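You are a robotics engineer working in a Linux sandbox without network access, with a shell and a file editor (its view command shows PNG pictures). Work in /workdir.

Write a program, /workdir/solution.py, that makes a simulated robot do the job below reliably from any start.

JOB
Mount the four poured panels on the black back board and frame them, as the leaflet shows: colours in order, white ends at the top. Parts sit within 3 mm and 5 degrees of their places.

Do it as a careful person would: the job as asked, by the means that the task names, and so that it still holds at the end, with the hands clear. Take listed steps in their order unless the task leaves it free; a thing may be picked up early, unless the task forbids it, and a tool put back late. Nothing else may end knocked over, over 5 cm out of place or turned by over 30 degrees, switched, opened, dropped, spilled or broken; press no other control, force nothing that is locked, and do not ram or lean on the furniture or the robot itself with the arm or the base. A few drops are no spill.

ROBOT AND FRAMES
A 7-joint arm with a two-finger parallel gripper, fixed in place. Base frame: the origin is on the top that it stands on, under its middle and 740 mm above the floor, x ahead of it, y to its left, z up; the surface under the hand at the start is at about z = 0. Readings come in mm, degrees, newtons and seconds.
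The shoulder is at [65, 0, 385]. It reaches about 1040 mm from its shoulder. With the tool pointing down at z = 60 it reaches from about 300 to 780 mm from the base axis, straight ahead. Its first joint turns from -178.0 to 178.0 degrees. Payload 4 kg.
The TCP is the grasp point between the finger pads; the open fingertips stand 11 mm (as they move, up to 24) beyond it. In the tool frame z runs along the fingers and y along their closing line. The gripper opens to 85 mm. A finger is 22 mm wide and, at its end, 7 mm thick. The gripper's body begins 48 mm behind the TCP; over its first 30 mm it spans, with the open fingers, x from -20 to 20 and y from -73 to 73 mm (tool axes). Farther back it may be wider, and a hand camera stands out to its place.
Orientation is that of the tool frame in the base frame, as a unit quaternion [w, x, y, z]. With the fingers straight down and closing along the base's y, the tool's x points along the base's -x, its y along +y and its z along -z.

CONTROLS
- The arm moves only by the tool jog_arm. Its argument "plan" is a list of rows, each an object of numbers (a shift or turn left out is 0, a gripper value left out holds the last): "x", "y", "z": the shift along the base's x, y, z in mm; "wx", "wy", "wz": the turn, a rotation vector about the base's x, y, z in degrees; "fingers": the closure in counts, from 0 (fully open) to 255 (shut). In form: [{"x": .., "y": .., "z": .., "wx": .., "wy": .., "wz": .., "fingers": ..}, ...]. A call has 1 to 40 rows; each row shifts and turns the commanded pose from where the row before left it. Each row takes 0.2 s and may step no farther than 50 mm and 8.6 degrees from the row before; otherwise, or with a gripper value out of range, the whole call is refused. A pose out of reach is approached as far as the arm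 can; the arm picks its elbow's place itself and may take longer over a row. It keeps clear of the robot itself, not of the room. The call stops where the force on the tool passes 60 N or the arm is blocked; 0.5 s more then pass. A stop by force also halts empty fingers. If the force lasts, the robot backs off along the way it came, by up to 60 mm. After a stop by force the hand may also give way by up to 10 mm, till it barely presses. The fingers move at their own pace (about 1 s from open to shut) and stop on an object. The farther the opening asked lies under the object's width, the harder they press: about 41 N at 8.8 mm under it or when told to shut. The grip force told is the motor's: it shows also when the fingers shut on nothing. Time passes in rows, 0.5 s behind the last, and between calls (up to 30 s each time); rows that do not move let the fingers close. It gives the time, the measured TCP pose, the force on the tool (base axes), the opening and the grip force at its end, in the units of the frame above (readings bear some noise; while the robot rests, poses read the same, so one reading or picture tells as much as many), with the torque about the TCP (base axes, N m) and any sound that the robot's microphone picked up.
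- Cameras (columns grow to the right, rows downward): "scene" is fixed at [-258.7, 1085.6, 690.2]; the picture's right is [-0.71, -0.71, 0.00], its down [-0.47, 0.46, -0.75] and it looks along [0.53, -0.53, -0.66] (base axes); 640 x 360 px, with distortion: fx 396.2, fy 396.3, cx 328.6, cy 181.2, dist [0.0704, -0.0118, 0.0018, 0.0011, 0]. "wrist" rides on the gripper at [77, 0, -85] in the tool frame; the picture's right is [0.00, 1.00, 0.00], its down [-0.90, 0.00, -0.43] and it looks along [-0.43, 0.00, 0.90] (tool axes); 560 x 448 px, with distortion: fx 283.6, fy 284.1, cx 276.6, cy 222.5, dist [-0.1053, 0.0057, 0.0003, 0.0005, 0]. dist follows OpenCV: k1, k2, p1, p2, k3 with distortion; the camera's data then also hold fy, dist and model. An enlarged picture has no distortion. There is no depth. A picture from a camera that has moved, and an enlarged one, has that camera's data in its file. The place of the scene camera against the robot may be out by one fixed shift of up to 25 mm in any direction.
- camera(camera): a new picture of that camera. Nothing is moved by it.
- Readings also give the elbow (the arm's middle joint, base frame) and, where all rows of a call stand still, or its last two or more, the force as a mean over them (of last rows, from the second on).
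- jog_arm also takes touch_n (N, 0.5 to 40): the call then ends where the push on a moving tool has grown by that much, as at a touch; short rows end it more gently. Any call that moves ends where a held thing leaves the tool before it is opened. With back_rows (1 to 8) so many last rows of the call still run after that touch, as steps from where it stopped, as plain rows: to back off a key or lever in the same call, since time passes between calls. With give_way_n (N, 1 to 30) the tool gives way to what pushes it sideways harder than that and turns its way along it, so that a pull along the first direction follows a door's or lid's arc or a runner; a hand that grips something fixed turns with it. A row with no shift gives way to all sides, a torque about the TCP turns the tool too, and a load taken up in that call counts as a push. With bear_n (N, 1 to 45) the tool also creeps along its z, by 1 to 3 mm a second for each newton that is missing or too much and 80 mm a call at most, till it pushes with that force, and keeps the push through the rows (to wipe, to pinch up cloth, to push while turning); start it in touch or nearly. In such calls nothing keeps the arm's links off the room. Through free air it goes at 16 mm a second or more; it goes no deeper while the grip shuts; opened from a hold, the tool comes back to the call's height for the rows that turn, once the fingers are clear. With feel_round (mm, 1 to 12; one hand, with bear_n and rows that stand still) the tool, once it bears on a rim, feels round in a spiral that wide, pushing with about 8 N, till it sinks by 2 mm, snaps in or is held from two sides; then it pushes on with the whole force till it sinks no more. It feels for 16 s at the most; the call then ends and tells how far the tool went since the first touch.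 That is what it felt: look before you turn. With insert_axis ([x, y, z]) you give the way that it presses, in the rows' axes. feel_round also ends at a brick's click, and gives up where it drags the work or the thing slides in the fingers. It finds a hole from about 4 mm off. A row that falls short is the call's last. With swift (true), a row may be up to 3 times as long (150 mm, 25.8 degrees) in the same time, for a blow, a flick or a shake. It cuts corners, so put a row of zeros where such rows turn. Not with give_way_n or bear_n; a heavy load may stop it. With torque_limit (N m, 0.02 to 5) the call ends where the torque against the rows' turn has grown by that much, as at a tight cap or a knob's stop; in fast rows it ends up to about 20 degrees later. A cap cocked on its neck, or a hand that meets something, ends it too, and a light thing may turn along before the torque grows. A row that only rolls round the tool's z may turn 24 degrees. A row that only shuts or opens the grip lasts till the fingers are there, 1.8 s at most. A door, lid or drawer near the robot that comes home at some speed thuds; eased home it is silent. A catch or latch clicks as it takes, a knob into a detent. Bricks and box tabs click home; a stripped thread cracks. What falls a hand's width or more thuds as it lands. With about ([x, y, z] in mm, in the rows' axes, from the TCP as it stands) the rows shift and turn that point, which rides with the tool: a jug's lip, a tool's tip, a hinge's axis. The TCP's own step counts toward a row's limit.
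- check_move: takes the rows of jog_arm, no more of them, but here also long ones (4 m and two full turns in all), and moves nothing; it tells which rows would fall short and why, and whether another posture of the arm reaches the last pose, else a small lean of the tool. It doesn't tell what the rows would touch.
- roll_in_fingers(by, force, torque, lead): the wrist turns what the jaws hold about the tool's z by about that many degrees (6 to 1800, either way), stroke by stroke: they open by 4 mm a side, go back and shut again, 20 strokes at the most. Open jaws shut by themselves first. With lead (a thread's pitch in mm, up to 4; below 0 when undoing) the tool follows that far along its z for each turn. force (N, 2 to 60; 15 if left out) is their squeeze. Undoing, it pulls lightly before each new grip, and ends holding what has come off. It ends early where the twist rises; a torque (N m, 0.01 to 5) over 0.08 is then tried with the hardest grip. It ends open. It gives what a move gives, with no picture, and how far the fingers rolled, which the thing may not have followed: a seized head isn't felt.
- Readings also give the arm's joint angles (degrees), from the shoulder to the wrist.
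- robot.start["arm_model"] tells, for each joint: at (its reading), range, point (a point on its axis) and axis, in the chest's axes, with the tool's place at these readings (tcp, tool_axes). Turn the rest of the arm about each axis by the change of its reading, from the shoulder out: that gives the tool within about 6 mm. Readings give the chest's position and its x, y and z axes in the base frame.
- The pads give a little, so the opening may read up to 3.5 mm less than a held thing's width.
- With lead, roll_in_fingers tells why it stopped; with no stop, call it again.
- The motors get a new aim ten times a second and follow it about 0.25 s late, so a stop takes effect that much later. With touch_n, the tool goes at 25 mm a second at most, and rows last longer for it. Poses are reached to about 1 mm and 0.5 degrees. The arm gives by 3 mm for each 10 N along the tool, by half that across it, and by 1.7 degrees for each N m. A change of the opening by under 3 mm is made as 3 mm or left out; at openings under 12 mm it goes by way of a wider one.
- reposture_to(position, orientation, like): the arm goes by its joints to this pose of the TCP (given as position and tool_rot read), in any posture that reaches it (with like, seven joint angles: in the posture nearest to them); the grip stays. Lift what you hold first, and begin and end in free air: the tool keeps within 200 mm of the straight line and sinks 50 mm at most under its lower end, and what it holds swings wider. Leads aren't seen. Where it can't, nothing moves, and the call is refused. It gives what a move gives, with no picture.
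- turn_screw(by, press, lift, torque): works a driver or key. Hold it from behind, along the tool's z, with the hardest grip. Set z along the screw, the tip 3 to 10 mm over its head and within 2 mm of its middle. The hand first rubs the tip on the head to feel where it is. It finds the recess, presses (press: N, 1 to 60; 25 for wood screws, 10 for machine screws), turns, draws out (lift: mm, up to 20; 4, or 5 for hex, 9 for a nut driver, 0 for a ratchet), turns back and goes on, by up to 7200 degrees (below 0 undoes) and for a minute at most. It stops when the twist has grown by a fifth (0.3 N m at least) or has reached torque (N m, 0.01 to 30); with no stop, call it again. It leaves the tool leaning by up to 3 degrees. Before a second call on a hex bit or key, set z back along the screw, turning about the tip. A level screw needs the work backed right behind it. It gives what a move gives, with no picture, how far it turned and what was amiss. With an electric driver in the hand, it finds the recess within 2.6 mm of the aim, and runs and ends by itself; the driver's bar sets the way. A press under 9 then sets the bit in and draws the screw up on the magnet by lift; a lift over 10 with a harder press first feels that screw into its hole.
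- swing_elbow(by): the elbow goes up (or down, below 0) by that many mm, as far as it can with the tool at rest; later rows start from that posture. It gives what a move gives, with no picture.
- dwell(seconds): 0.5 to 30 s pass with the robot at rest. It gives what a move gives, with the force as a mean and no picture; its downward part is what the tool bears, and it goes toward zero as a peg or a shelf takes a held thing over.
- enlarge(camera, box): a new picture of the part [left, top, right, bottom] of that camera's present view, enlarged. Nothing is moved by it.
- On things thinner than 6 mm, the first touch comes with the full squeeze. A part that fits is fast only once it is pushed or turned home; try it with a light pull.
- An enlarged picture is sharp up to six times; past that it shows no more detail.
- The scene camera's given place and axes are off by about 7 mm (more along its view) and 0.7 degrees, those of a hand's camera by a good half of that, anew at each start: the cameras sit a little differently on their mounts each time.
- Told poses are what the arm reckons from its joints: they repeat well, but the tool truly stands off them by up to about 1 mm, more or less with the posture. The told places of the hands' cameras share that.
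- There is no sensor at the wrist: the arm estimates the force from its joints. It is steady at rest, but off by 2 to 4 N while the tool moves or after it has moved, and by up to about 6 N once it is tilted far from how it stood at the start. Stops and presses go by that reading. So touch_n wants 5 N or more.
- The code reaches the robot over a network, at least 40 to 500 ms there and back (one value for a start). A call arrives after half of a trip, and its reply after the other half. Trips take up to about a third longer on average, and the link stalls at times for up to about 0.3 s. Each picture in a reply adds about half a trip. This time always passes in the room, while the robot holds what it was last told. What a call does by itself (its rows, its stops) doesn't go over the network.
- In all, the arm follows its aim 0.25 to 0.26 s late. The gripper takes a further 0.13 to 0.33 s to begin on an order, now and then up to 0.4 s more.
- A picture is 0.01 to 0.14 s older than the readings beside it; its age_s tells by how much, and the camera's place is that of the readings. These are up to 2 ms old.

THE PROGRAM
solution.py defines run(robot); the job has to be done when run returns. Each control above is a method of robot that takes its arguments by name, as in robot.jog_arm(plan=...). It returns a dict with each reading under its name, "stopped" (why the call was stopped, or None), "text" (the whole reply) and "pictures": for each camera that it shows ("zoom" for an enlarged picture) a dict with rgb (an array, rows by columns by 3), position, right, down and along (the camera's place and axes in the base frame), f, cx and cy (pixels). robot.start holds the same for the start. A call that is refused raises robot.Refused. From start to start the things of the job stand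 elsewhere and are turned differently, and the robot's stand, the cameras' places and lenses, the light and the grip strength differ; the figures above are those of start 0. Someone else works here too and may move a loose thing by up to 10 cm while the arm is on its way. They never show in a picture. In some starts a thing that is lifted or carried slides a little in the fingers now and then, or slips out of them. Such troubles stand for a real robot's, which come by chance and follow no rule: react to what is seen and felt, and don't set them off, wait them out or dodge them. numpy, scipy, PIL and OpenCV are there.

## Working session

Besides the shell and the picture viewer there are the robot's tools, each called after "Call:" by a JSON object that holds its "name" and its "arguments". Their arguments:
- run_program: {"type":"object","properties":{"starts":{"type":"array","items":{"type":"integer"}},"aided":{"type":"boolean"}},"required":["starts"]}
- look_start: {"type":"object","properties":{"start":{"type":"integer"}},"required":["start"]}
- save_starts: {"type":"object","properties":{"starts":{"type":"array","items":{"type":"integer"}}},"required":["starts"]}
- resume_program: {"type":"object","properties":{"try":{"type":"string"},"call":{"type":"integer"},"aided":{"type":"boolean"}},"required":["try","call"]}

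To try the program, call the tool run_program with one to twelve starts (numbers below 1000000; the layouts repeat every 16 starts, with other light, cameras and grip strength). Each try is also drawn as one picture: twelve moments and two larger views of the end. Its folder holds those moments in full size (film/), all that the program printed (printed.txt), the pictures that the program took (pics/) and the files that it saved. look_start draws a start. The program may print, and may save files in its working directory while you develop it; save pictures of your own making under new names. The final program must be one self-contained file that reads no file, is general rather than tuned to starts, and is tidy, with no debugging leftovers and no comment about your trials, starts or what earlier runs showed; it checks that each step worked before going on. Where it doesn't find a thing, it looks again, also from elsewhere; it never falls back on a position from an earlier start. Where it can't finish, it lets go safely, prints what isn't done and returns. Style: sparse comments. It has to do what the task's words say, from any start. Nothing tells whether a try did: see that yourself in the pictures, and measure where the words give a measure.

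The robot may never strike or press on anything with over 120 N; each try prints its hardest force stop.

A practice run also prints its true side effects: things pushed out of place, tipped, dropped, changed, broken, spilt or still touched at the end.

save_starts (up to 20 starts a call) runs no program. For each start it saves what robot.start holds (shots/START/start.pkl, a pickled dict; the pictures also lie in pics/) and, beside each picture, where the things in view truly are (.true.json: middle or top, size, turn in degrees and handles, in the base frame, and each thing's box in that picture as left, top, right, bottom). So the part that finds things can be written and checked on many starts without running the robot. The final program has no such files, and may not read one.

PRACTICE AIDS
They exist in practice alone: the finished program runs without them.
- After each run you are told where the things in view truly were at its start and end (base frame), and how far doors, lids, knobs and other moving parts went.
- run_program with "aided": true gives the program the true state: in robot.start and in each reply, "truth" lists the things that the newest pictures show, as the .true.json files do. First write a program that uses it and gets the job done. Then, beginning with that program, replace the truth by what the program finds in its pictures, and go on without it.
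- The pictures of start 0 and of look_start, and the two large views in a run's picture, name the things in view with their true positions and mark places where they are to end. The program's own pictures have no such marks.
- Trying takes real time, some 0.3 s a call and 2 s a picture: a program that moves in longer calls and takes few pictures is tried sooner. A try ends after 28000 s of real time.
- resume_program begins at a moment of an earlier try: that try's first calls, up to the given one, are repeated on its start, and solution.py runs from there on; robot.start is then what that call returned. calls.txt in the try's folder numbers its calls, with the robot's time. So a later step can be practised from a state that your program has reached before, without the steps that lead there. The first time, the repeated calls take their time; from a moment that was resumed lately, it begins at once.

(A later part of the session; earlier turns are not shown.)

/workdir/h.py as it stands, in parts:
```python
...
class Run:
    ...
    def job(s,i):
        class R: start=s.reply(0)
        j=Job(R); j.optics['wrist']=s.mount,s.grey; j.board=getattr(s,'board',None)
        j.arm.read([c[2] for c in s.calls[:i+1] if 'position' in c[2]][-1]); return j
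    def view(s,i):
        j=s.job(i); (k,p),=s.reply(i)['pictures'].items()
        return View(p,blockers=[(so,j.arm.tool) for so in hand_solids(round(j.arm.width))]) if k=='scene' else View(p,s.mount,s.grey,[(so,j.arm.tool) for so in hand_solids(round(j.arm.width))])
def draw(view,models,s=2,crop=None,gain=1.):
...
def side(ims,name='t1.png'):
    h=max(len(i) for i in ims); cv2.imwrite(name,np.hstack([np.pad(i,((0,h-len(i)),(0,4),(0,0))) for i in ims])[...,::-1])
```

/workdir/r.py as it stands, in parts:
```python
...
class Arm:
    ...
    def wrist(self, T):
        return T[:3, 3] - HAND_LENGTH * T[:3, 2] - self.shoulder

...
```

View /workdir/start0/pics/000_scene.png

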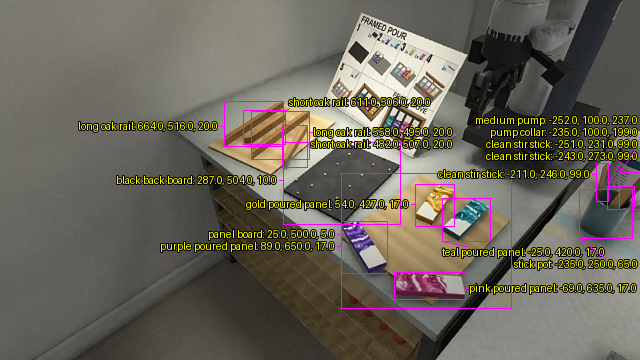

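```bash
cd /workdir; for d in runs/013_*; do echo "== $d"; grep -n -B2 -A1 -E 'travel room -([1-9][0-9])' $d/log.txt | cut -c1-190 | grep -v '^--' | head -24; done 2>&1 | head -120
```

```text
== runs/013_start10
111-leaflet 0.30 needed 0.34 292.10 397.39 -2.00
112-grasp mount (180.00, 24.00, -15.00, 0.00, 0.00, 3.00) opening 56.50 cost 35 slack 0 roll -121 margin 0
113:travel room -33 (0.00, 0.00, (0, 0.55))
114-   #51 jog 33  t 99.40 [634.6, 475.0, 123.6] F [2.7, 2.3, -0.5] w 85.10 0.10 J [37, 72, 14, 34, -28, 68, -111] Ez 511  
248-inspect pink [ 0.36 -0.35  0.63 -0.69 -0.23  0.07] error 1.0 (0.83, 0.83, 0.83, 0.83) colour 0.88
249-===== gold
250:travel room -24 (0.00, 0.00, (0, 1))
251-   #125 jog 9  t 216.30 [242.5, 517.7, 206.7] F [0.8, 3.2, 0.5] w 85.10 0.20 J [61, 44, -16, 80, 13, 57, -10] Ez 685  
367-inspect long [-0.6   0.2  -0.2   1.33 -0.19 -0.18] error 1.1 (0.92, 0.92, 0.92, 0.92) colour 0.92
368-===== long
369:travel room -56 (0.00, 0.00, (0, 1))
370-   #185 jog 10  t 312.80 [122.9, 411.8, 214.2] F [1.9, 3.1, 1.3] w 84.40 0.10 J [63, 29, -24, 112, 19, 37, -18] Ez 753  
373-   #187 enlarge (234, 2, 305, 265)
374-find long grade 0.03 [133.79 462.63  20.02] yaw 88.2 slope 0.0
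375:travel room -45 (0.00, 0.00, (0, 1))
376-   #188 jog 4  t 316.80 [126.7, 439.9, 304.3] F [1.7, 1.0, -0.1] w 84.40 0.00 J [62, 26, -28, 95, 14, 61, -13] Ez 762  
377-   #189 camera wrist
378-stock ()
379:travel room -19 (0.00, 0.00, (0, 1))
380-   #190 jog 11  t 320.60 [477.7, 546.0, 302.0] F [1.9, 3.8, -1.3] w 84.40 0.00 J [48, 56, -15, 36, 13, 83, -4] Ez 617  
408-   #203 camera wrist
409-stock ((long, 0.28, [128. 543.  21.]), (long, 0.39, [ 75. 378. -24.]), (long, 0.45, [122. 495.  32.]), (long, 0.46, [172. 428.  44.]), (long, 0.29, [144. 586.  31.]), (short, 0.39, [ 83.
410:travel room -18 (0.00, 60.00, (0, 1))
411-   #204 jog 9  t 358.60 [155.9, 368.2, 286.8] F [-1.1, 2.5, -0.9] w 84.40 0.00 J [52, 13, -26, 118, 10, 39, -9] Ez 794  
== runs/013_start12
126-leaflet 0.31 needed 0.35 183.42 388.02 360.00
127-grasp mount (180.00, 0.00, -15.00, 0.00, 0.00, 3.00) opening 56.50 cost 24 slack 2 roll -128 margin 2
128:travel room -30 (0.00, 0.00, (0, 0.55))
129-   #57 jog 34  t 86.30 [539.2, 579.3, 120.3] F [0.3, 0.0, 0.4] w 85.30 0.10 J [53, 73, 32, 36, -45, 69, -113] Ez 501  
== runs/013_start13
== runs/013_start14
== runs/013_start15
224-   #118 enlarge (193, 68, 357, 215)
225-find teal grade 0.38 [186.89 457.23  16.57] yaw 22.7 slope 0.0
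226:travel room -56 (0.00, 0.00, (0, 1))
227-   #119 jog 5  t 198.30 [38.0, 480.1, 198.2] F [2.8, -0.5, 1.5] w 85.50 0.70 J [80, 38, -18, 95, 14, 48, -12] Ez 716  {'stops so far': 1}
230-   #121 enlarge (190, 104, 360, 184)
231-find teal grade 0.12 [ 65.54 506.87  16.91] yaw -0.7 slope 0.0
232:travel room -49 (0.00, 0.00, (0, 1))
233-   #122 jog 12  t 206.40 [386.3, 268.2, 303.3] F [0.0, 0.4, -0.8] w 85.30 0.00 J [36, 21, -4, 100, 2, 58, -1] Ez 776  {'stops so far': 1}
263-   #137 camera wrist
264-stock ((teal, 0.28, [ 46. 486.  30.]), (teal, 0.55, [ 11. 483.   8.]), (purple, 0.52, [  8. 502.  17.]), (pink, 0.59, [ -3. 546.  17.]), (pink, 0.35, [ 42. 552.  17.]), (gold, 0.37, [269
265:travel room -55 (0.00, 0.00, (0, 1))
266-   #138 jog 6  t 247.10 [14.3, 454.3, 199.0] F [2.1, -0.2, 0.2] w 85.30 0.00 J [85, 35, -14, 100, 12, 45, -10] Ez 729  {'stops so far': 1}
269-   #140 enlarge (186, 102, 356, 185)
270-find teal grade 0.18 [ 18.34 481.53   7.53] yaw -179.5 slope 0.0
271:travel room -59 (0.00, 0.00, (0, 1))
272-   #141 jog 17  t 256.80 [383.0, -23.1, 303.9] F [1.2, 1.2, 1.1] w 85.30 0.00 J [21, 10, 30, 117, -6, 54, 8] Ez 799  {'stops so far': 1}
593-   #292 camera wrist
594-stock ((teal, 0.53, [-29. 466.   8.]), (purple, 0.38, [  4. 521.  17.]), (purple, 0.34, [ 15. 547.  17.]), (pink, 0.27, [  0. 539.  17.]), (gold, 0.37, [269. 480.  17.]), (long, 0.32, [ 
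595:travel room -29 (0.00, 130.00, (0, 1))
596-   #293 jog 16  t 624.20 [-24.5, 437.3, 198.9] F [0.5, -0.5, 1.4] w 85.30 0.00 J [90, 34, -15, 102, 12, 44, -11] Ez 732  {'stops so far': 1}
599-   #295 enlarge (190, 74, 361, 207)
600-find teal grade 0.32 [-50.45 454.38  16.75] yaw -143.3 slope 0.0
601:travel room -30 (0.00, 220.00, (0, 1))
602-   #296 jog 30  t 636.80 [383.6, -22.3, 303.2] F [1.2, -0.4, -0.4] w 85.30 0.00 J [-6, 9, -2, 116, 0, 53, -1] Ez 799  {'stops so far': 1}
== runs/013_start3
247-leaflet 0.21 needed 0.25 179.45 370.95 0.00
248-grasp mount (180.00, 0.00, -15.00, 0.00, 0.00, 3.00) opening 56.50 cost 21 slack 3 roll -104 margin 3
249:travel room -11 (0.00, 0.00, (0, 0.55))
250-   #123 jog 28  t 196.40 [439.6, 614.0, 118.7] F [1.4, -0.9, -1.5] w 84.80 0.00 J [58, 72, 25, 37, -41, 73, -90] Ez 509  
== runs/013_start7
360-leaflet 0.33 needed 0.37 431.27 292.02 88.00
361-grasp mount (180.00, 59.00, -15.00, 0.00, 0.00, 3.00) opening 30.80 cost 32 slack 2 roll -121 margin 2
362:travel room -38 (0.00, 0.00, (0, 0.55))
363-   #178 jog 34  t 245.60 [637.9, 440.0, 205.5] F [1.5, -1.2, -0.2] w 85.10 0.00 J [38, 78, 12, 1, -11, 99, -81] Ez 463  {'out of reach, approached as far as the arm can': 'row 12 (row 12
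479-leaflet 0.33 needed 0.37 431.22 293.68 88.00
480-grasp mount (180.00, 12.00, -15.00, 0.00, 0.00, 3.00) opening 30.80 cost 53 slack 8 roll -141 margin 8
481:travel room -33 (0.00, 0.00, (0, 0.55))
482-   #237 jog 37  t 340.30 [615.7, 514.9, 124.3] F [-0.8, 0.6, -2.5] w 85.10 0.10 J [48, 71, 32, 39, -45, 65, -124] Ez 512  
== runs/013_start9
607-leaflet 0.29 needed 0.33 398.39 258.84 82.00
608-grasp mount (0.00, 24.00, -10.00, 0.00, 0.00, 3.00) opening 30.80 cost 25 slack 10 roll -125 margin 10
609:travel room -11 (0.00, 0.00, (0, 0.55))
610-   #299 jog 33  t 439.80 [618.4, 462.9, 125.0] F [-0.6, 0.7, 0.6] w 85.30 0.10 J [35, 69, -1, 39, -7, 65, -122] Ez 531  
```

```bash
cd /workdir; grep -h '^leaflet' runs/013_start10/log.txt; cat runs/013_start10/printed.txt; for d in runs/013_*; do echo $d; grep -h '^leaflet' $d/log.txt | awk '{print $5,$6,$7}' | tr '\n' ';'; echo; done
```

```text
leaflet 0.29 needed 0.13 293.37 380.69 -2.00
leaflet 0.29 needed 0.13 292.09 397.08 -2.00
leaflet 0.28 needed 0.31 292.09 399.08 358.00
leaflet 0.30 needed 0.34 292.10 397.39 -2.00
leaflet 0.21 needed 0.24 291.28 398.92 358.00
leaflet 0.27 needed 0.31 291.28 395.92 358.00
leaflet 0.25 needed 0.29 289.70 396.71 -1.00
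leaflet 0.30 needed 0.34 289.14 399.76 358.00
leaflet 0.23 needed 0.13 129.87 416.66 340.00
leaflet 0.23 needed 0.27 130.11 416.23 340.00
leaflet 0.23 needed 0.28 129.46 416.20 340.00
All four panels are mounted and framed.
runs/013_start10
293.37 380.69 -2.00;292.09 397.08 -2.00;292.09 399.08 358.00;292.10 397.39 -2.00;291.28 398.92 358.00;291.28 395.92 358.00;289.70 396.71 -1.00;289.14 399.76 358.00;129.87 416.66 340.00;130.11 416.23 340.00;129.46 416.20 340.00;
runs/013_start12
199.21 402.40 360.00;183.11 387.70 360.00;183.11 386.70 1.00;183.42 388.02 360.00;181.11 386.13 0.00;183.11 387.13 360.00;183.05 386.67 360.00;180.96 385.63 0.00;181.01 385.52 0.00;182.76 386.46 360.00;182.65 386.48 360.00;
runs/013_start13
451.04 236.92 90.00;411.87 246.41 95.00;420.87 253.41 99.00;416.96 254.13 100.00;413.98 257.81 102.00;487.92 133.01 91.00;419.93 254.29 99.00;417.11 254.17 100.00;417.11 254.17 100.00;417.11 253.95 100.00;416.78 254.20 100.00;
runs/013_start14
434.38 -87.08 44.00;431.81 -67.31 44.00;434.81 -67.31 45.00;546.05 -214.90 40.00;435.42 -67.94 45.00;435.42 -61.94 46.00;435.53 -63.94 46.00;429.08 -78.09 39.00;435.52 -67.50 45.00;435.66 -68.46 45.00;435.54 -67.24 45.00;435.54 -67.24 45.00;
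runs/013_start15
180.05 378.87 0.00;182.08 377.33 0.00;178.08 214.33 3.00;183.08 378.33 1.00;182.08 377.33 0.00;182.08 377.33 0.00;23.08 418.33 30.00;11.08 416.33 31.00;
runs/013_start3
165.60 347.97 0.00;177.70 364.88 0.00;177.70 363.88 0.00;177.70 366.88 0.00;179.05 368.22 0.00;169.45 364.95 1.00;179.45 370.95 0.00;176.29 365.03 359.00;179.54 364.51 0.00;179.75 364.37 0.00;179.19 364.50 0.00;179.30 364.73 0.00;
runs/013_start7
427.16 298.32 88.00;430.41 293.58 88.00;430.41 293.58 88.00;429.88 293.69 88.00;430.13 293.67 88.00;428.94 294.77 88.00;430.94 293.77 88.00;431.21 293.85 88.00;431.27 292.02 88.00;431.16 293.85 88.00;431.22 293.68 88.00;
runs/013_start9
389.10 254.73 83.00;404.43 256.71 83.00;398.43 256.71 82.00;404.53 253.20 83.00;398.53 253.20 84.00;398.91 257.49 82.00;405.39 254.18 82.00;405.70 256.08 82.00;396.61 257.41 83.00;396.61 257.41 83.00;406.07 255.95 82.00;398.39 258.84 82.00;
```

```bash
cd /workdir; sed -n 335,425p runs/013_start10/log.txt | cut -c1-220
```

```text
fit_board [ 0.48  0.41  0.44  0.05  0.08 -0.02] share 0.88
   #169 jog 2  t 287.30 [441.4, 219.7, 70.0] F [-0.7, 2.9, -1.7] w 16.00 24.20 J [5, 55, -36, 105, 50, 37, 86] Ez 625  
   #170 jog 5 {'touch_n': 8} t 289.10 [441.8, 219.3, 51.6] F [0.3, 2.8, -0.7] w 16.00 24.30 J [5, 57, -35, 105, 52, 35, 85] Ez 613  
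   #171 camera wrist
hold 0.87 steady [-0.09 -0.45  0.04  0.   -0.    0.09] from first [-0.7  -1.94  0.16  0.   -0.02  0.11]
fit_board [-0.14 -0.03  0.49  0.07  0.03 -0.01] share 0.92
miss [-0.46 -0.45  0.97 -0.25  0.09  0.45]
   #172 jog 2  t 290.60 [441.8, 219.6, 52.2] F [1.1, 1.6, -3.5] w 16.00 25.00 J [6, 57, -34, 105, 52, 35, 84] Ez 614  
   #173 camera wrist
hold 0.86 steady [ 0.13  0.34 -0.05 -0.    0.   -0.04] from first [-0.57 -1.6   0.11  0.   -0.01  0.07]
fit_board [0.06 0.11 0.58 0.05 0.04 0.02] share 0.93
miss [ 0.06  0.81 -0.24 -0.33 -0.18  0.31]
   #174 jog 2  t 292.20 [441.7, 219.6, 51.9] F [2.3, 2.1, -2.3] w 16.00 24.70 J [6, 57, -34, 105, 52, 35, 84] Ez 612  
   #175 camera wrist
hold 0.87 steady [-0.17 -0.11  0.02  0.   -0.    0.01] from first [-0.74 -1.71  0.13  0.   -0.01  0.08]
fit_board [-0.04 -0.01  0.55  0.05  0.02  0.  ] share 0.93
miss [-0.3  -0.23  0.23 -0.14  0.19  0.49]
   #176 jog 13 {'touch_n': 6} t 294.30 [441.7, 219.8, 50.2] F [0.4, 3.0, 1.0] w 16.00 24.50 J [6, 57, -34, 105, 52, 35, 84] Ez 612 stopped in row 4: the force on the tool changed by as much as was asked; the commanded po
push 6 height 11.1
   #177 jog 12 {'touch_n': 9} t 297.50 [441.2, 220.3, 39.1] F [0.5, 3.5, 0.7] w 16.00 24.30 J [7, 58, -33, 105, 53, 33, 83] Ez 606 stopped in row 12: the force on the tool changed by as much as was asked; the commanded p
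push 9 height 0.2
   #178 jog 1  t 299.10 [440.4, 218.4, 38.9] F [-0.4, 0.0, 0.4] w 21.70 0.10 J [7, 58, -33, 105, 53, 33, 83] Ez 606  
   #179 jog 4  t 300.60 [440.8, 219.6, 110.1] F [1.6, 3.3, -0.9] w 22.40 0.10 J [3, 51, -40, 105, 46, 42, 88] Ez 650  
   #180 jog 1  t 302.60 [441.2, 220.6, 109.8] F [2.3, 2.0, -0.1] w 84.40 0.20 J [3, 51, -40, 105, 46, 42, 88] Ez 649  
travel room 122 (0.00, 0.00, (0, 1))
   #181 jog 18  t 307.10 [517.8, 250.6, 195.6] F [0.6, 2.5, -0.2] w 84.40 0.10 J [22, 41, -10, 87, 9, 51, -6] Ez 699  
   #182 camera wrist
fit_board [-0.5  -0.32  0.54  0.04 -0.   -0.05] share 0.93
travel room 134 (0.00, 0.00, (0, 1))
   #183 jog 5  t 309.40 [401.6, 199.3, 193.8] F [-1.2, 2.0, 1.3] w 84.40 0.10 J [21, 29, -11, 113, 9, 37, -9] Ez 750  
   #184 camera wrist
fit_board [ 0.35  0.01 -0.01  0.03  0.05  0.03] share 0.88
inspect long [-0.6   0.2  -0.2   1.33 -0.19 -0.18] error 1.1 (0.92, 0.92, 0.92, 0.92) colour 0.92
===== long
travel room -56 (0.00, 0.00, (0, 1))
   #185 jog 10  t 312.80 [122.9, 411.8, 214.2] F [1.9, 3.1, 1.3] w 84.40 0.10 J [63, 29, -24, 112, 19, 37, -18] Ez 753  
   #186 camera wrist
stock ((short, 0.25, [164. 453.  20.]))
   #187 enlarge (234, 2, 305, 265)
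find long grade 0.03 [133.79 462.63  20.02] yaw 88.2 slope 0.0
travel room -45 (0.00, 0.00, (0, 1))
   #188 jog 4  t 316.80 [126.7, 439.9, 304.3] F [1.7, 1.0, -0.1] w 84.40 0.00 J [62, 26, -28, 95, 14, 61, -13] Ez 762  
   #189 camera wrist
stock ()
travel room -19 (0.00, 0.00, (0, 1))
   #190 jog 11  t 320.60 [477.7, 546.0, 302.0] F [1.9, 3.8, -1.3] w 84.40 0.00 J [48, 56, -15, 36, 13, 83, -4] Ez 617  
   #191 camera wrist
stock ()
tray [ 0.35 -0.41 -0.5   0.01  0.   -0.02] 0.87
travel room 31 (0.00, 0.00, (0, 1))
   #192 jog 15  t 325.30 [467.5, 12.0, 305.0] F [2.6, 2.7, 0.1] w 84.40 0.00 J [-1, 19, -3, 102, 1, 58, -1] Ez 781  
   #193 camera wrist
stock ((long, 0.50, [543. -75.  20.]), (long, 0.89, [476. 209.  21.]), (long, 0.35, [506. -13.  20.]), (long, 0.46, [528. -79.  20.]), (long, 0.50, [496. 202.  20.]), (short, 0.70, [493. -13.  20.]), (short, 0.78, [480. 
tray [ 0.09  0.07 -0.8   0.01 -0.   -0.02] 0.83
travel room 136 (0.00, 0.00, (0, 1))
   #194 jog 8  t 332.80 [496.0, 283.8, 304.4] F [2.0, 1.9, 0.2] w 84.40 0.10 J [24, 34, -13, 79, 8, 66, -6] Ez 735  
   #195 camera wrist
stock ((long, 0.75, [476. 203.  22.]), (long, 0.36, [490.  94.  20.]), (long, 0.43, [440.  93.  20.]), (long, 0.60, [511. 187.  16.]), (long, 0.51, [504.  91.  14.]), (short, 0.83, [480.  94.  19.]))
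travel room 37 (0.00, 0.00, (0, 1))
   #196 jog 7  t 340.70 [724.9, 257.3, 291.1] F [-0.3, 2.0, 1.7] w 84.40 0.10 J [17, 51, -8, 50, 7, 64, -3] Ez 648  
   #197 camera wrist
stock ()
travel room 11 (0.00, 0.00, (0, 1))
   #198 jog 7  t 343.80 [648.0, 449.8, 290.6] F [0.8, 2.0, 1.0] w 84.40 0.00 J [34, 56, -10, 40, 10, 69, -4] Ez 619  
   #199 camera wrist
stock ()
travel room 21 (0.00, 0.00, (0, 1))
   #200 jog 7  t 346.90 [467.4, 539.8, 298.6] F [1.8, 3.8, 0.3] w 84.40 0.00 J [46, 49, -15, 52, 13, 69, -6] Ez 660  
   #201 camera wrist
stock ()
tray [ 0.   -0.13 -0.5   0.    0.01  0.  ] 0.87
travel room 59 (0.00, 0.00, (0, 1))
   #202 jog 6  t 349.70 [288.5, 490.5, 303.8] F [1.0, 1.9, -0.6] w 84.40 0.00 J [54, 37, -19, 74, 12, 70, -9] Ez 718  
   #203 camera wrist
stock ((long, 0.28, [128. 543.  21.]), (long, 0.39, [ 75. 378. -24.]), (long, 0.45, [122. 495.  32.]), (long, 0.46, [172. 428.  44.]), (long, 0.29, [144. 586.  31.]), (short, 0.39, [ 83. 353.  16.]), (short, 0.41, [ 94. 
travel room -18 (0.00, 60.00, (0, 1))
   #204 jog 9  t 358.60 [155.9, 368.2, 286.8] F [-1.1, 2.5, -0.9] w 84.40 0.00 J [52, 13, -26, 118, 10, 39, -9] Ez 794  
   #205 camera wrist
stock ((short, 0.47, [135. 414.  20.]), (short, 0.31, [153. 514.  20.]), (short, 0.30, [157. 482.  20.]))
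   #206 enlarge (234, 1, 318, 259)
find long grade 0.37 [171.99 431.7   20.19] yaw 69.9 slope 0.0
travel room -13 (0.00, 60.00, (0, 1))
   #207 jog 8  t 363.80 [201.2, 278.3, 303.4] F [-0.6, 3.1, -1.3] w 84.40 0.10 J [42, 9, -22, 117, 4, 53, -4] Ez 800  
   #208 camera wrist
stock ((long, 0.27, [ 86. 407. -35.]), (long, 0.37, [422. 229.  20.]), (long, 0.29, [153. 380.  40.]), (long, 0.41, [ 73. 410. -52.]), (short, 0.42, [120. 425.  20.]), (short, 0.33, [153. 400.  20.]), (short, 0.27, [128.
travel room -12 (0.00, 130.00, (0, 1))
   #209 jog 15  t 372.30 [72.2, 391.6, 198.1] F [4.1, 2.6, 0.4] w 84.40 0.10 J [68, 31, -27, 113, 21, 40, -20] Ez 744  
   #210 camera wrist
stock ()
   #211 enlarge (222, 16, 335, 264)
find long grade 0.01 [ 72.61 391.38  19.99] yaw -102.6 slope 0.0
```

View /workdir/runs/013_start10/film.png

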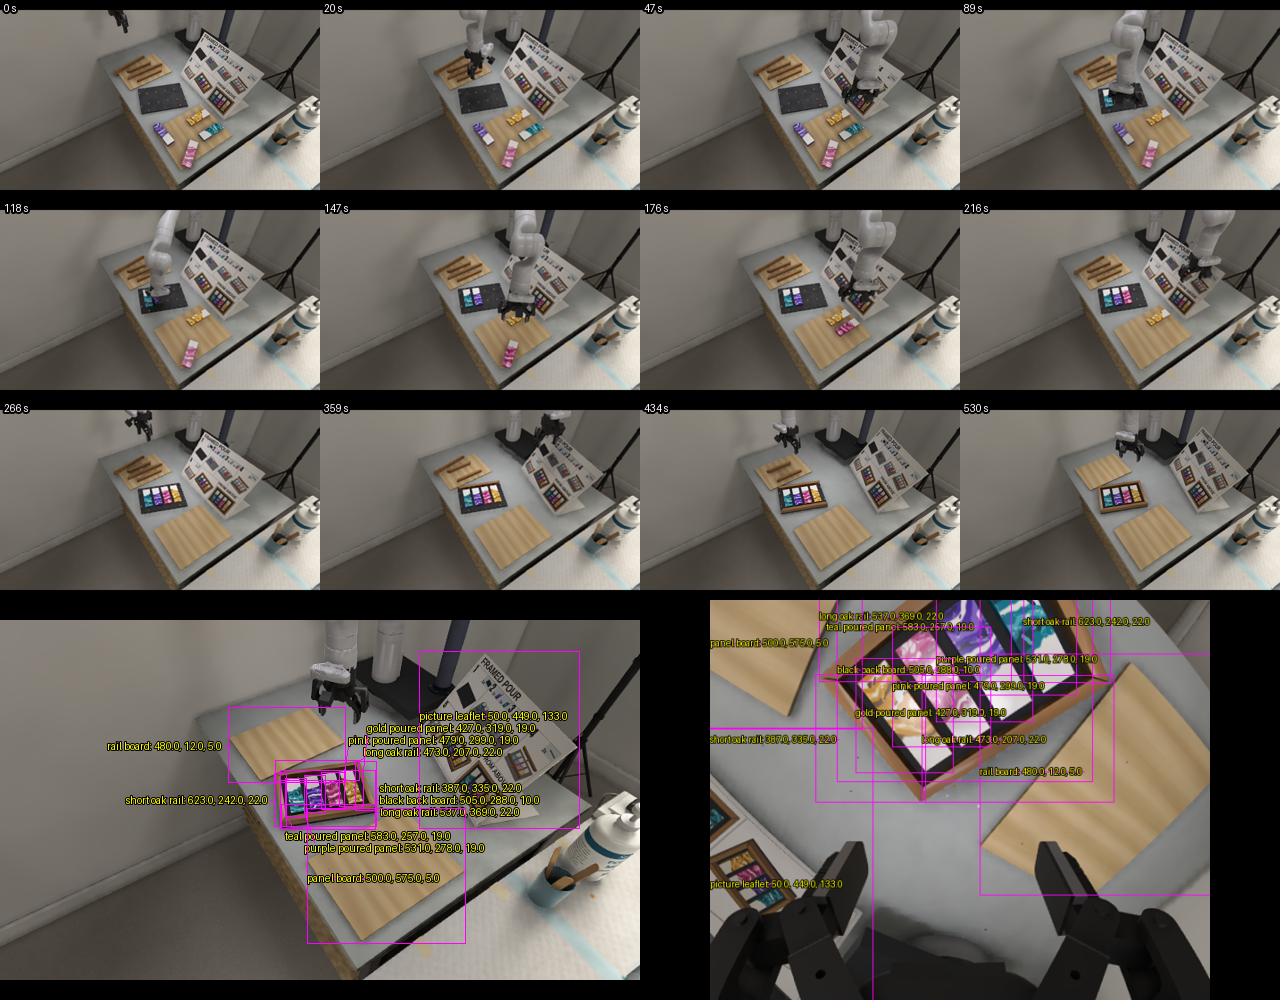

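```bash
cd /workdir; grep -n '^stock' runs/013_start10/log.txt | cut -c1-420 | head -24; cat > t.py <<'E'
from h import *
r=Run('013_start10')
ims=[]
for i in (193,186):
    v=r.view(i); ims.append(draw(v,[],1.2))
side(ims)
E
python3 t.py
```

```text
49:stock ((long, 0.49, [543. -75.  20.]), (long, 0.64, [480.  40.  20.]), (long, 0.36, [505. -13.  20.]), (long, 0.48, [454.  40.  20.]), (long, 0.49, [543. -75.  20.]), (short, 0.71, [493. -14.  20.]), (short, 0.79, [480.  94.  20.]), (short, 0.54, [441.  39.  20.]), (short, 0.47, [554. -73.  20.]), (short, 0.56, [500. -87.  11.]))
54:stock ((teal, 0.87, [421. 626.  16.]), (teal, 0.42, [372. 626.  17.]), (purple, 0.74, [633. 506.  16.]), (purple, 0.28, [636. 454.  17.]), (pink, 0.59, [583. 661.  17.]), (pink, 0.56, [612. 682.  17.]), (gold, 0.55, [383. 525.  17.]), (long, 0.34, [270. 413.  20.]), (long, 0.27, [279. 443.  20.]), (short, 0.30, [272. 405.  20.]), (short, 0.44, [263. 382.  20.]), (short, 0.27, [277. 441.  20.]))
60:stock ((teal, 0.91, [421. 626.  17.]), (teal, 0.43, [372. 626.  17.]), (purple, 0.85, [633. 506.  16.]), (purple, 0.35, [636. 456.  16.]), (pink, 0.54, [583. 660.  17.]), (gold, 0.80, [421. 525.  17.]), (long, 0.30, [284. 470.  20.]), (short, 0.61, [188. 479.  19.]), (short, 0.35, [233. 418.  20.]), (short, 0.42, [135. 412. -36.]))
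107:stock ((purple, 0.88, [632. 506.  17.]), (purple, 0.39, [635. 455.  17.]), (pink, 0.83, [582. 661.  17.]), (pink, 0.41, [608. 692.  -1.]), (gold, 0.56, [421. 525.  17.]), (gold, 0.34, [448. 526.  17.]))
175:stock ((pink, 0.90, [583. 660.  17.]), (pink, 0.50, [612. 681.  18.]), (gold, 0.79, [420. 525.  17.]), (gold, 0.41, [448. 524.  16.]))
206:stock ((pink, 0.82, [421. 597.  18.]), (pink, 0.44, [456. 597.  18.]), (gold, 0.27, [289. 577.  17.]), (gold, 0.42, [252. 545.  16.]), (long, 0.29, [280. 449.  20.]), (long, 0.31, [275. 415.  20.]), (long, 0.40, [128. 452. -33.]), (long, 0.27, [231. 419.  20.]), (short, 0.38, [210. 569.  20.]), (short, 0.40, [227. 417.  20.]), (short, 0.28, [276. 408.  19.]), (short, 0.29, [222. 375.  20.]))
253:stock ((gold, 0.76, [422. 525.  16.]), (gold, 0.36, [454. 525.  16.]), (long, 0.26, [  11.  548. -100.]), (long, 0.32, [152. 494.  20.]), (long, 0.37, [  7. 489. -83.]), (long, 0.26, [ 23. 546. -80.]), (short, 0.40, [ 96. 523.  42.]), (short, 0.46, [151. 487.  20.]), (short, 0.40, [ 90. 499.  34.]), (short, 0.57, [246. 500.  21.]), (short, 0.42, [242. 416.  20.]))
259:stock ((gold, 0.54, [377. 526.  17.]), (gold, 0.85, [421. 526.  17.]), (long, 0.38, [265. 389.  20.]), (long, 0.40, [262. 373.  19.]), (long, 0.36, [156. 369. -33.]), (long, 0.37, [253. 334.  19.]), (short, 0.52, [250. 339.  11.]), (short, 0.46, [196. 358.  21.]), (short, 0.28, [230. 597.  20.]), (short, 0.46, [192. 339.  21.]))
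311:stock ((long, 0.54, [543. -75.  20.]), (long, 0.72, [480.  40.  20.]), (long, 0.54, [544. -75.  20.]), (long, 0.28, [481. -14.  20.]), (long, 0.33, [463.  94.  20.]), (short, 0.64, [494. -14.  20.]), (short, 0.67, [480.  94.  20.]), (short, 0.43, [572. -68.  20.]), (short, 0.55, [440.  40.  20.]), (short, 0.59, [504. -84.  19.]))
372:stock ((short, 0.25, [164. 453.  20.]))
378:stock ()
382:stock ()
387:stock ((long, 0.50, [543. -75.  20.]), (long, 0.89, [476. 209.  21.]), (long, 0.35, [506. -13.  20.]), (long, 0.46, [528. -79.  20.]), (long, 0.50, [496. 202.  20.]), (short, 0.70, [493. -13.  20.]), (short, 0.78, [480.  94.  20.]), (short, 0.45, [545. -75.  20.]), (short, 0.54, [503. -85.  19.]))
392:stock ((long, 0.75, [476. 203.  22.]), (long, 0.36, [490.  94.  20.]), (long, 0.43, [440.  93.  20.]), (long, 0.60, [511. 187.  16.]), (long, 0.51, [504.  91.  14.]), (short, 0.83, [480.  94.  19.]))
396:stock ()
400:stock ()
404:stock ()
409:stock ((long, 0.28, [128. 543.  21.]), (long, 0.39, [ 75. 378. -24.]), (long, 0.45, [122. 495.  32.]), (long, 0.46, [172. 428.  44.]), (long, 0.29, [144. 586.  31.]), (short, 0.39, [ 83. 353.  16.]), (short, 0.41, [ 94. 380.   2.]), (short, 0.32, [141. 371.  20.]), (short, 0.25, [114. 483.  20.]))
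413:stock ((short, 0.47, [135. 414.  20.]), (short, 0.31, [153. 514.  20.]), (short, 0.30, [157. 482.  20.]))
419:stock ((long, 0.27, [ 86. 407. -35.]), (long, 0.37, [422. 229.  20.]), (long, 0.29, [153. 380.  40.]), (long, 0.41, [ 73. 410. -52.]), (short, 0.42, [120. 425.  20.]), (short, 0.33, [153. 400.  20.]), (short, 0.27, [128. 458.   6.]))
423:stock ()
429:stock ((long, 0.60, [543. -75.  20.]), (long, 0.83, [475. 210.  20.]), (long, 0.59, [543. -75.  20.]), (long, 0.83, [475. 210.  21.]), (long, 0.34, [507. -13.  20.]), (short, 0.79, [480.  95.  20.]), (short, 0.67, [493. -13.  20.]), (short, 0.40, [593. -63.  20.]), (short, 0.42, [494. -85.  20.]))
434:stock ((long, 0.77, [543. -75.  20.]), (long, 0.44, [571. -69.  20.]), (long, 0.37, [506. -13.  20.]), (long, 0.39, [466.  95.  20.]), (long, 0.38, [498. -88.  20.]), (short, 0.74, [480.  95.  20.]), (short, 0.84, [493. -13.  20.]), (short, 0.50, [480. -90.  20.]), (short, 0.52, [582. -66.  20.]), (short, 0.52, [504. -84.  20.]))
488:stock ((short, 0.70, [480.  94.  20.]), (short, 0.65, [494. -14.  20.]), (short, 0.65, [494. -14.  20.]))
```

View /workdir/t1.png

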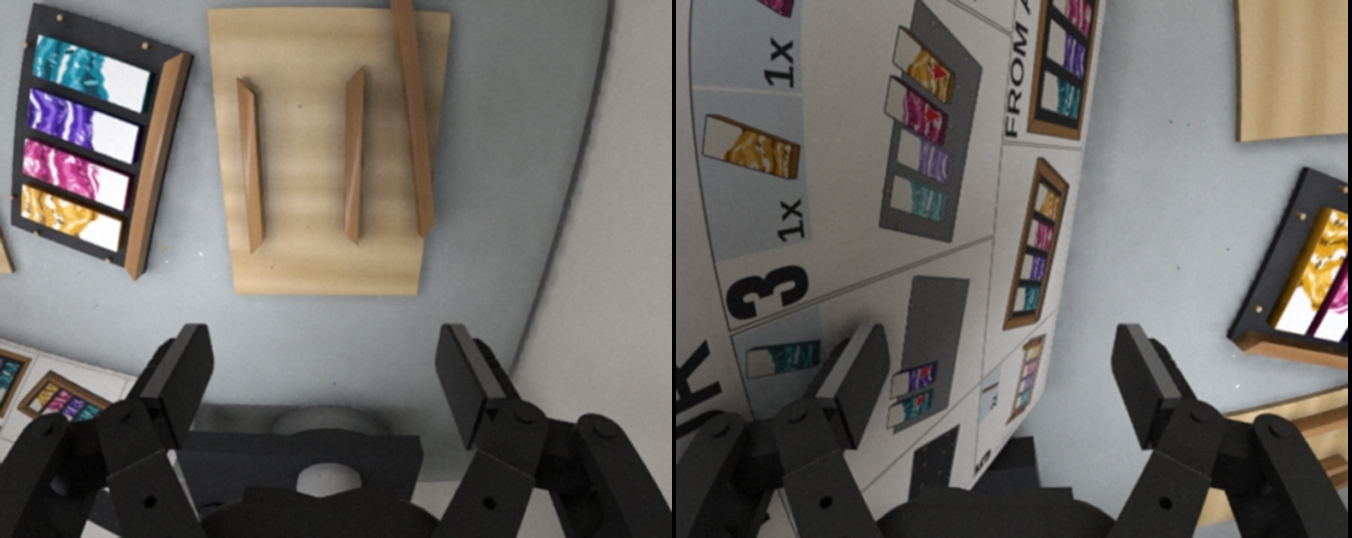

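```bash
cd /workdir; grep -h '^hover' runs/013_*/log.txt | awk '{print $NF}' | sort -n | tr '\n' ' '; echo; grep -h '^at grasp' runs/013_*/log.txt | tr -d '[]' | awk '{printf "%s ", $5}' ; echo; grep -h '^leaflet' runs/013_start13/log.txt runs/013_start14/log.txt; cat > t.py <<'E'
from h import *
r=Run('013_start15')
for i,(n,k,rep) in enumerate(r.calls):
    if 'position' in rep and n=='jog_arm':
        j=r.job(i); T=j.arm.tool
        if T[2,2]>-.8: print(i,T[:3,3],T[:3,2],'wrist',j.arm.wrist(T)+j.arm.shoulder,'elbow',rep['elbow'],rep['joint angles'],(rep['stopped'] or '')[:50])
print(re.findall(r'^trays.*|^board.*',r.log,re.M))
E
python3 t.py
```

```text
0.46 0.67 0.75 0.77 0.77 0.78 0.78 0.78 0.79 0.79 0.80 0.80 0.81 0.81 0.81 0.81 0.81 0.82 0.82 0.82 0.82 0.82 0.83 0.83 0.84 0.84 0.84 0.84 0.84 0.85 0.85 0.85 0.86 0.86 0.86 0.86 0.87 0.87 0.87 0.87 0.87 0.87 0.87 0.87 0.88 0.88 0.88 0.89 0.89 0.89 0.90 0.90 0.90 0.91 0.91 0.91 0.91 0.91 0.92 0.92 0.93 0.94 0.94 0.94 0.94 0.94 0.94 0.95 0.95 0.95 0.96 0.96 
-0.48 0.59 1.07 -0.23 -0.02 -0.77 0.2 -0.49 -0.01 -0.07 -0.21 0.61 0.06 -1.09 -0.67 -0.04 -0.65 0.48 -0.29 -0.26 0.72 -0.77 0.88 0.18 0.75 -0.7 0.03 0.54 -0.4 -0.55 -0.47 0.12 0.7 -0.03 -0.22 -0.39 -3.04 0.2 -1.21 -0.02 -0.54 0.15 -0.73 -4.54 -0.1 -0.79 -0.25 -0.04 0.39 -0.14 0.25 -0.35 -0.08 -0.71 0.42 0.79 0.16 -0.13 -0.02 -0.07 0.44 0.63 -0.42 -0.52 -0.09 0.09 -0.56 -0.71 0.09 -0.28 -0.22 
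leaflet 0.19 needed 0.13 451.04 236.92 90.00
leaflet 0.19 needed 0.13 411.87 246.41 95.00
leaflet 0.21 needed 0.24 420.87 253.41 99.00
leaflet 0.21 needed 0.24 416.96 254.13 100.00
leaflet 0.21 needed 0.25 413.98 257.81 102.00
leaflet 0.12 needed 0.15 487.92 133.01 91.00
leaflet 0.20 needed 0.24 419.93 254.29 99.00
leaflet 0.20 needed 0.24 417.11 254.17 100.00
leaflet 0.20 needed 0.24 417.11 254.17 100.00
leaflet 0.20 needed 0.24 417.11 253.95 100.00
leaflet 0.20 needed 0.24 416.78 254.20 100.00
leaflet 0.21 needed 0.13 434.38 -87.08 44.00
leaflet 0.21 needed 0.13 431.81 -67.31 44.00
leaflet 0.22 needed 0.26 434.81 -67.31 45.00
leaflet 0.14 needed 0.17 546.05 -214.90 40.00
leaflet 0.22 needed 0.26 435.42 -67.94 45.00
leaflet 0.19 needed 0.23 435.42 -61.94 46.00
leaflet 0.20 needed 0.24 435.53 -63.94 46.00
leaflet 0.21 needed 0.25 429.08 -78.09 39.00
leaflet 0.22 needed 0.26 435.52 -67.50 45.00
leaflet 0.21 needed 0.26 435.66 -68.46 45.00
leaflet 0.21 needed 0.26 435.54 -67.24 45.00
leaflet 0.21 needed 0.26 435.54 -67.24 45.00
53 [546.2 184.2 111.8] [ 0.02 -0.82 -0.57] wrist [540.31 437.42 289.66] elbow [303.1, 332.9, 467.0] [54.8, 78.2, 32.9, 54.8, 10.2, 85.9, -38.8] stopped in row 16: the held thing left the tool; t
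54 [546.1 184.3 111.7] [ 0.02 -0.82 -0.57] wrist [540.21 437.84 289.11] elbow [302.9, 334.1, 466.9] [54.9, 78.2, 32.9, 54.9, 10.2, 85.9, -38.8] 
55 [546.1 184.3 111.7] [ 0.02 -0.82 -0.57] wrist [540.21 437.84 289.11] elbow [302.9, 334.1, 466.9] [54.9, 78.2, 32.9, 54.9, 10.2, 85.9, -38.8] 
56 [546.1 184.3 111.7] [ 0.02 -0.82 -0.57] wrist [540.21 437.84 289.11] elbow [302.9, 334.1, 466.9] [54.9, 78.2, 32.9, 54.9, 10.2, 85.9, -38.8] 
57 [546.1 184.3 111.7] [ 0.02 -0.82 -0.57] wrist [540.21 437.84 289.11] elbow [302.9, 334.1, 466.9] [54.9, 78.2, 32.9, 54.9, 10.2, 85.9, -38.8] 
70 [576.3  78.1  78.8] [-0.01  0.85 -0.52] wrist [ 578.35 -185.97  240.21] elbow [398.8, -222.9, 496.2] [-32.4, 75.0, -23.0, 79.0, -36.4, 59.3, 49.6] stopped in row 10: the arm was blocked (upper arm 
71 [576.1  78.1  78.6] [-0.01  0.85 -0.52] wrist [ 578.15 -185.97  240.01] elbow [398.8, -222.9, 496.2] [-32.5, 75.0, -23.1, 79.0, -36.4, 59.3, 49.6] 
72 [576.1  78.1  78.6] [-0.01  0.85 -0.52] wrist [ 578.15 -185.97  240.01] elbow [398.8, -222.9, 496.2] [-32.5, 75.0, -23.1, 79.0, -36.4, 59.3, 49.6] 
73 [576.1  78.1  78.6] [-0.01  0.85 -0.52] wrist [ 578.15 -185.97  240.01] elbow [398.8, -222.9, 496.2] [-32.5, 75.0, -23.1, 79.0, -36.4, 59.3, 49.6] 
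74 [576.1  78.1  78.6] [-0.01  0.85 -0.52] wrist [ 578.15 -185.97  240.01] elbow [398.8, -222.9, 496.2] [-32.5, 75.0, -23.1, 79.0, -36.3, 59.3, 49.6] 
75 [575.8  78.6  50.1] [-0.01  0.85 -0.52] wrist [ 577.85 -185.47  211.51] elbow [405.0, -224.0, 472.0] [-32.2, 78.4, -22.8, 77.1, -36.1, 58.4, 50.9] 
76 [576.5  78.5  44.9] [-0.01  0.85 -0.52] wrist [ 578.79 -185.85  205.85] elbow [406.9, -224.0, 466.9] [-32.0, 79.1, -22.6, 76.4, -35.9, 58.6, 50.9] stopped in row 6: the force on the tool changed by
77 [576.4  78.5  44.9] [-0.01  0.85 -0.52] wrist [ 578.69 -185.85  205.85] elbow [406.9, -224.0, 466.9] [-32.0, 79.1, -22.6, 76.4, -35.9, 58.6, 50.9] 
78 [576.2  77.9 110.1] [-0.01  0.85 -0.52] wrist [ 578.49 -186.01  271.77] elbow [391.2, -220.0, 522.1] [-32.8, 71.4, -23.6, 80.6, -36.4, 60.4, 47.5] 
79 [576.2  77.9 109.9] [-0.01  0.85 -0.52] wrist [ 578.49 -186.17  271.31] elbow [391.0, -221.0, 521.1] [-32.8, 71.4, -23.6, 80.6, -36.4, 60.4, 47.5] 
332 [563.   77.5  80.8] [-0.01  0.65 -0.76] wrist [ 564.86 -124.94  314.9 ] elbow [373.9, -233.1, 540.9] [-35.6, 68.8, -38.1, 89.3, -5.9, 40.2, 22.2] stopped in row 8: the arm was blocked (upper arm o
333 [563.   78.4  80.6] [-0.01  0.66 -0.75] wrist [ 565.46 -125.08  313.8 ] elbow [374.1, -233.9, 539.0] [-35.6, 69.1, -38.2, 89.0, -6.0, 40.5, 22.3] 
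334 [563.3  79.3  81.7] [-0.01  0.66 -0.75] wrist [ 565.63 -124.61  314.52] elbow [374.1, -233.9, 539.0] [-35.7, 69.1, -38.3, 89.0, -6.0, 40.5, 22.5] 
412 [573.1  73.1  78.1] [-0.01  0.81 -0.58] wrist [ 575.32 -178.1   258.89] elbow [388.9, -233.0, 505.8] [-34.5, 73.7, -27.9, 81.1, -28.5, 53.9, 43.1] stopped in row 9: the arm was blocked (upper arm o
413 [572.6  71.9  76.6] [-0.01  0.81 -0.59] wrist [ 575.09 -178.81  258.06] elbow [388.9, -233.2, 505.0] [-34.5, 73.8, -27.8, 81.2, -28.5, 53.9, 43.1] 
414 [572.6  71.9  76.6] [-0.01  0.81 -0.59] wrist [ 575.09 -178.81  258.06] elbow [388.9, -233.2, 505.0] [-34.5, 73.8, -27.8, 81.2, -28.5, 53.9, 43.1] 
415 [572.6  71.9  76.6] [-0.01  0.81 -0.59] wrist [ 575.09 -178.81  258.06] elbow [388.9, -233.2, 505.0] [-34.5, 73.8, -27.8, 81.2, -28.5, 53.9, 43.1] 
416 [572.6  71.9  76.6] [-0.01  0.81 -0.59] wrist [ 575.09 -178.81  258.06] elbow [388.9, -233.2, 505.0] [-34.5, 73.8, -27.8, 81.2, -28.5, 53.9, 43.1] 
417 [572.6  72.9  53.7] [-0.01  0.81 -0.59] wrist [ 575.65 -176.67  236.73] elbow [395.2, -233.9, 487.1] [-34.0, 76.4, -27.4, 79.8, -28.1, 52.9, 44.4] 
418 [572.4  74.3  44.8] [-0.02  0.81 -0.59] wrist [ 577.09 -176.56  226.01] elbow [398.0, -233.0, 478.0] [-33.8, 77.7, -27.2, 78.8, -28.0, 53.3, 44.3] stopped in row 7: the force on the tool changed by
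419 [570.3  77.2  44.3] [-0.01  0.81 -0.58] wrist [ 574.71 -173.99  225.06] elbow [398.0, -233.0, 478.0] [-33.8, 77.6, -27.4, 79.5, -28.2, 52.6, 44.5] 
420 [568.1  77.8  51.6] [-0.02  0.81 -0.59] wrist [ 572.81 -173.06  232.82] elbow [395.1, -233.1, 485.0] [-34.0, 76.6, -27.5, 80.5, -28.2, 52.5, 44.4] stopped in row 2: the arm was blocked; the command
421 [569.8  76.2  80.6] [-0.01  0.81 -0.58] wrist [ 572.29 -175.    261.38] elbow [387.0, -233.0, 508.9] [-34.6, 73.2, -28.2, 82.3, -28.7, 53.2, 43.1] stopped in row 3: the arm was blocked; the command
['trays ([408.05   8.87], [388.13 564.92])', 'trays ([405.08   7.33], [390.15 563.38])', 'board [395.08 277.33] 179.45 mount [ 1.6  -0.57 -0.9  -0.21  0.4  -0.31] grey (-0.04, -0.09)']
```

```bash
cd /workdir; grep -n -B4 -A8 -E '^hover.*share 0\.(46|67)' runs/013_*/log.txt | cut -c1-210; echo ------; grep -n -B5 -A7 -E '^at grasp.*-(3\.04|4\.54)' runs/013_*/log.txt | cut -c1-230
```

```text
runs/013_start13/log.txt-355-travel room 4 (0.00, 0.00, (0, 1))
runs/013_start13/log.txt-356-   #171 jog 11  t 264.90 [658.1, 491.0, 124.9] F [-0.8, 0.7, -0.1] w 84.80 0.10 J [24, 72, -30, 42, 17, 51, 63] Ez 514  
runs/013_start13/log.txt-357-   #172 jog 1  t 266.60 [658.1, 491.2, 125.2] F [-0.8, 0.5, -0.1] w 33.60 0.10 J [24, 72, -30, 42, 17, 51, 63] Ez 515  
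runs/013_start13/log.txt-358-   #173 camera wrist
runs/013_start13/log.txt:359:hover [ 0.15  0.21 -0.28  0.   -0.   -0.07] share 0.67
runs/013_start13/log.txt-360-   #174 jog 4  t 268.60 [667.6, 493.0, 67.1] F [-0.2, 0.4, 0.9] w 33.60 0.00 J [25, 78, -29, 40, 17, 48, 64] Ez 472  
runs/013_start13/log.txt-361-   #175 jog 7 {'touch_n': 8} t 270.80 [671.7, 493.7, 41.9] F [0.9, 1.3, 0.4] w 33.60 0.10 J [25, 81, -29, 37, 17, 47, 65] Ez 450  
runs/013_start13/log.txt-362-at grasp [ 0.29 -0.4   0.18 -0.26  0.1   0.01]
runs/013_start13/log.txt-363-   #176 jog 1  t 272.40 [671.8, 493.8, 41.7] F [-0.5, 0.9, -0.3] w 16.10 31.90 J [25, 81, -29, 36, 17, 48, 65] Ez 449  
runs/013_start13/log.txt-364-   #177 jog 5  t 274.20 [671.8, 493.5, 76.0] F [-0.2, 0.8, -1.3] w 16.10 31.50 J [25, 78, -29, 37, 17, 50, 64] Ez 471  
runs/013_start13/log.txt-365-   #178 camera wrist
runs/013_start13/log.txt-366-hold 0.54 steady [ 0.   -0.06  0.24 -0.    0.02  0.33] from first [ 0.   -0.06  0.24 -0.    0.02  0.33]
runs/013_start13/log.txt-367-set_down cost 15 [541.31 472.07  20.  ] -91.26 bend 31 roll 52
--
runs/013_start15/log.txt-163-travel room 173 (0.00, 0.00, (0, 1))
runs/013_start15/log.txt-164-   #84 jog 5  t 134.50 [575.4, 119.5, 115.0] F [0.2, -0.6, -0.9] w 85.30 0.00 J [16, 49, 6, 88, -7, 42, -6] Ez 658  {'stops so far': 1}
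runs/013_start15/log.txt-165-   #85 jog 1  t 135.80 [575.4, 119.0, 115.7] F [0.3, -0.5, -0.1] w 56.00 0.00 J [16, 49, 6, 89, -7, 42, -6] Ez 659  {'stops so far': 1}
runs/013_start15/log.txt-166-   #86 camera wrist
runs/013_start15/log.txt:167:hover [ 0.96  0.23 -2.09  0.01 -0.02 -0.53] share 0.46
runs/013_start15/log.txt-168-   #87 jog 4  t 137.30 [575.8, 120.5, 59.2] F [0.7, -0.8, 0.5] w 56.00 0.10 J [16, 55, 5, 89, -7, 35, -5] Ez 624  {'stops so far': 1}
runs/013_start15/log.txt-169-   #88 jog 7 {'touch_n': 8} t 139.30 [576.3, 120.0, 33.1] F [0.0, -0.5, 1.5] w 56.00 0.00 J [16, 58, 5, 88, -7, 33, -5] Ez 605  {'stops so far': 1}
runs/013_start15/log.txt-170-at grasp [ 0.4  -0.21 -0.02 -0.23 -0.2  -0.01]
runs/013_start15/log.txt-171-   #89 jog 1  t 141.10 [576.3, 119.9, 33.2] F [-0.1, -0.5, 1.5] w 42.00 25.60 J [16, 58, 5, 88, -7, 33, -5] Ez 605  {'stops so far': 1}
runs/013_start15/log.txt-172-   #90 jog 5  t 142.70 [576.7, 119.7, 71.4] F [0.6, -0.8, -1.0] w 42.00 25.30 J [16, 54, 5, 88, -7, 37, -5] Ez 631  {'stops so far': 1}
runs/013_start15/log.txt-173-   #91 camera wrist
runs/013_start15/log.txt-174-hold 0.91 SLID 0.55 [-1.06 -0.29 -6.76 -0.    0.47 -0.4 ] from first [-1.06 -0.29 -6.76 -0.    0.47 -0.4 ]
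runs/013_start15/log.txt-175-TROUBLE there is no free spot for the part
------
runs/013_start15/log.txt-69-   #28 camera wrist
runs/013_start15/log.txt-70-hover [ 0.02  0.49  1.27 -0.   -0.02 -0.06] share 0.94
runs/013_start15/log.txt-71-   #29 jog 4  t 45.30 [307.6, 601.8, 61.6] F [0.8, -0.8, 0.7] w 56.30 0.00 J [58, 70, -23, 55, 26, 58, 105] Ez 530  
runs/013_start15/log.txt-72-   #30 jog 7 {'touch_n': 8} t 47.30 [308.0, 604.2, 38.1] F [0.5, -0.6, 4.2] w 56.80 1.30 J [59, 72, -23, 54, 26, 57, 104] Ez 515  
runs/013_start15/log.txt-73-   #31 jog 3 {'touch_n': 8} t 48.40 [308.1, 603.6, 38.1] F [-1.2, -0.7, 8.0] w 56.80 1.90 J [58, 72, -23, 54, 26, 57, 105] Ez 512  
runs/013_start15/log.txt:74:at grasp [-0.01  1.27 -3.04  0.12  0.1  -0.12]
runs/013_start15/log.txt-75-   #32 jog 1  t 50.20 [309.4, 601.3, 32.5] F [0.3, 0.7, 1.3] w 0.00 15.90 J [58, 72, -23, 54, 26, 56, 105] Ez 512  
runs/013_start15/log.txt-76-   #33 jog 1  t 51.70 [308.9, 600.7, 31.4] F [0.5, 0.4, 0.0] w 56.80 0.00 J [58, 72, -23, 55, 26, 56, 105] Ez 512  
runs/013_start15/log.txt-77-TROUBLE the fingers did not close on the part
runs/013_start15/log.txt-78-   #34 jog 4  t 53.10 [308.5, 601.2, 110.7] F [0.3, -0.3, -0.2] w 56.80 0.20 J [57, 65, -25, 55, 25, 63, 106] Ez 558  
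runs/013_start15/log.txt-79-   #35 jog 1  t 54.50 [308.5, 601.3, 110.8] F [0.3, -0.3, -0.3] w 84.70 0.10 J [57, 65, -25, 55, 25, 63, 106] Ez 559  
runs/013_start15/log.txt-80-travel room 54 (0.00, 0.00, (0, 1))
runs/013_start15/log.txt-81-   #36 jog 16  t 58.20 [296.4, 574.2, 206.9] F [0.7, 0.0, 0.5] w 84.70 0.10 J [67, 52, 0, 61, 0, 66, 0] Ez 643  
--
runs/013_start3/log.txt-91-   #41 camera wrist
runs/013_start3/log.txt-92-hover [-0.51 -1.09 -0.06  0.   -0.   -0.15] share 0.87
runs/013_start3/log.txt-93-   #42 jog 4  t 77.60 [384.3, 628.6, 60.2] F [0.6, -1.5, -1.1] w 48.90 0.10 J [62, 75, -5, 38, 10, 64, 112] Ez 493  
runs/013_start3/log.txt-94-   #43 jog 7 {'touch_n': 8} t 79.80 [384.6, 630.1, 39.2] F [-1.0, -2.7, 5.6] w 49.10 1.30 J [63, 77, -5, 36, 11, 64, 111] Ez 476  
runs/013_start3/log.txt-95-   #44 jog 3 {'touch_n': 8} t 81.10 [384.8, 630.0, 39.3] F [-1.0, -0.8, 10.7] w 49.10 1.30 J [63, 77, -5, 37, 10, 63, 111] Ez 478  
runs/013_start3/log.txt:96:at grasp [-1.    1.52 -4.54 -0.12  0.07  0.24]
runs/013_start3/log.txt-97-   #45 jog 1  t 83.10 [384.6, 630.4, 40.3] F [-1.3, -0.6, 10.5] w 42.00 39.50 J [63, 77, -5, 37, 11, 63, 111] Ez 479  
runs/013_start3/log.txt-98-   #46 jog 5  t 84.90 [383.8, 626.7, 63.0] F [1.2, 1.2, -2.8] w 42.00 38.20 J [62, 74, -5, 39, 11, 63, 111] Ez 498  
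runs/013_start3/log.txt-99-   #47 camera wrist
runs/013_start3/log.txt-100-hold 0.94 steady [ 0.25 -0.93  0.4   0.    0.04  0.37] from first [ 0.25 -0.93  0.4   0.    0.04  0.37]
runs/013_start3/log.txt-101-travel room 23 (0.00, 0.00, (0, 1))
runs/013_start3/log.txt-102-   #48 jog 15  t 89.00 [490.7, 343.6, 73.4] F [0.9, -0.6, -0.4] w 42.00 39.40 J [47, 58, 14, 78, -12, 48, 44] Ez 605  
runs/013_start3/log.txt-103-   #49 camera wrist
```

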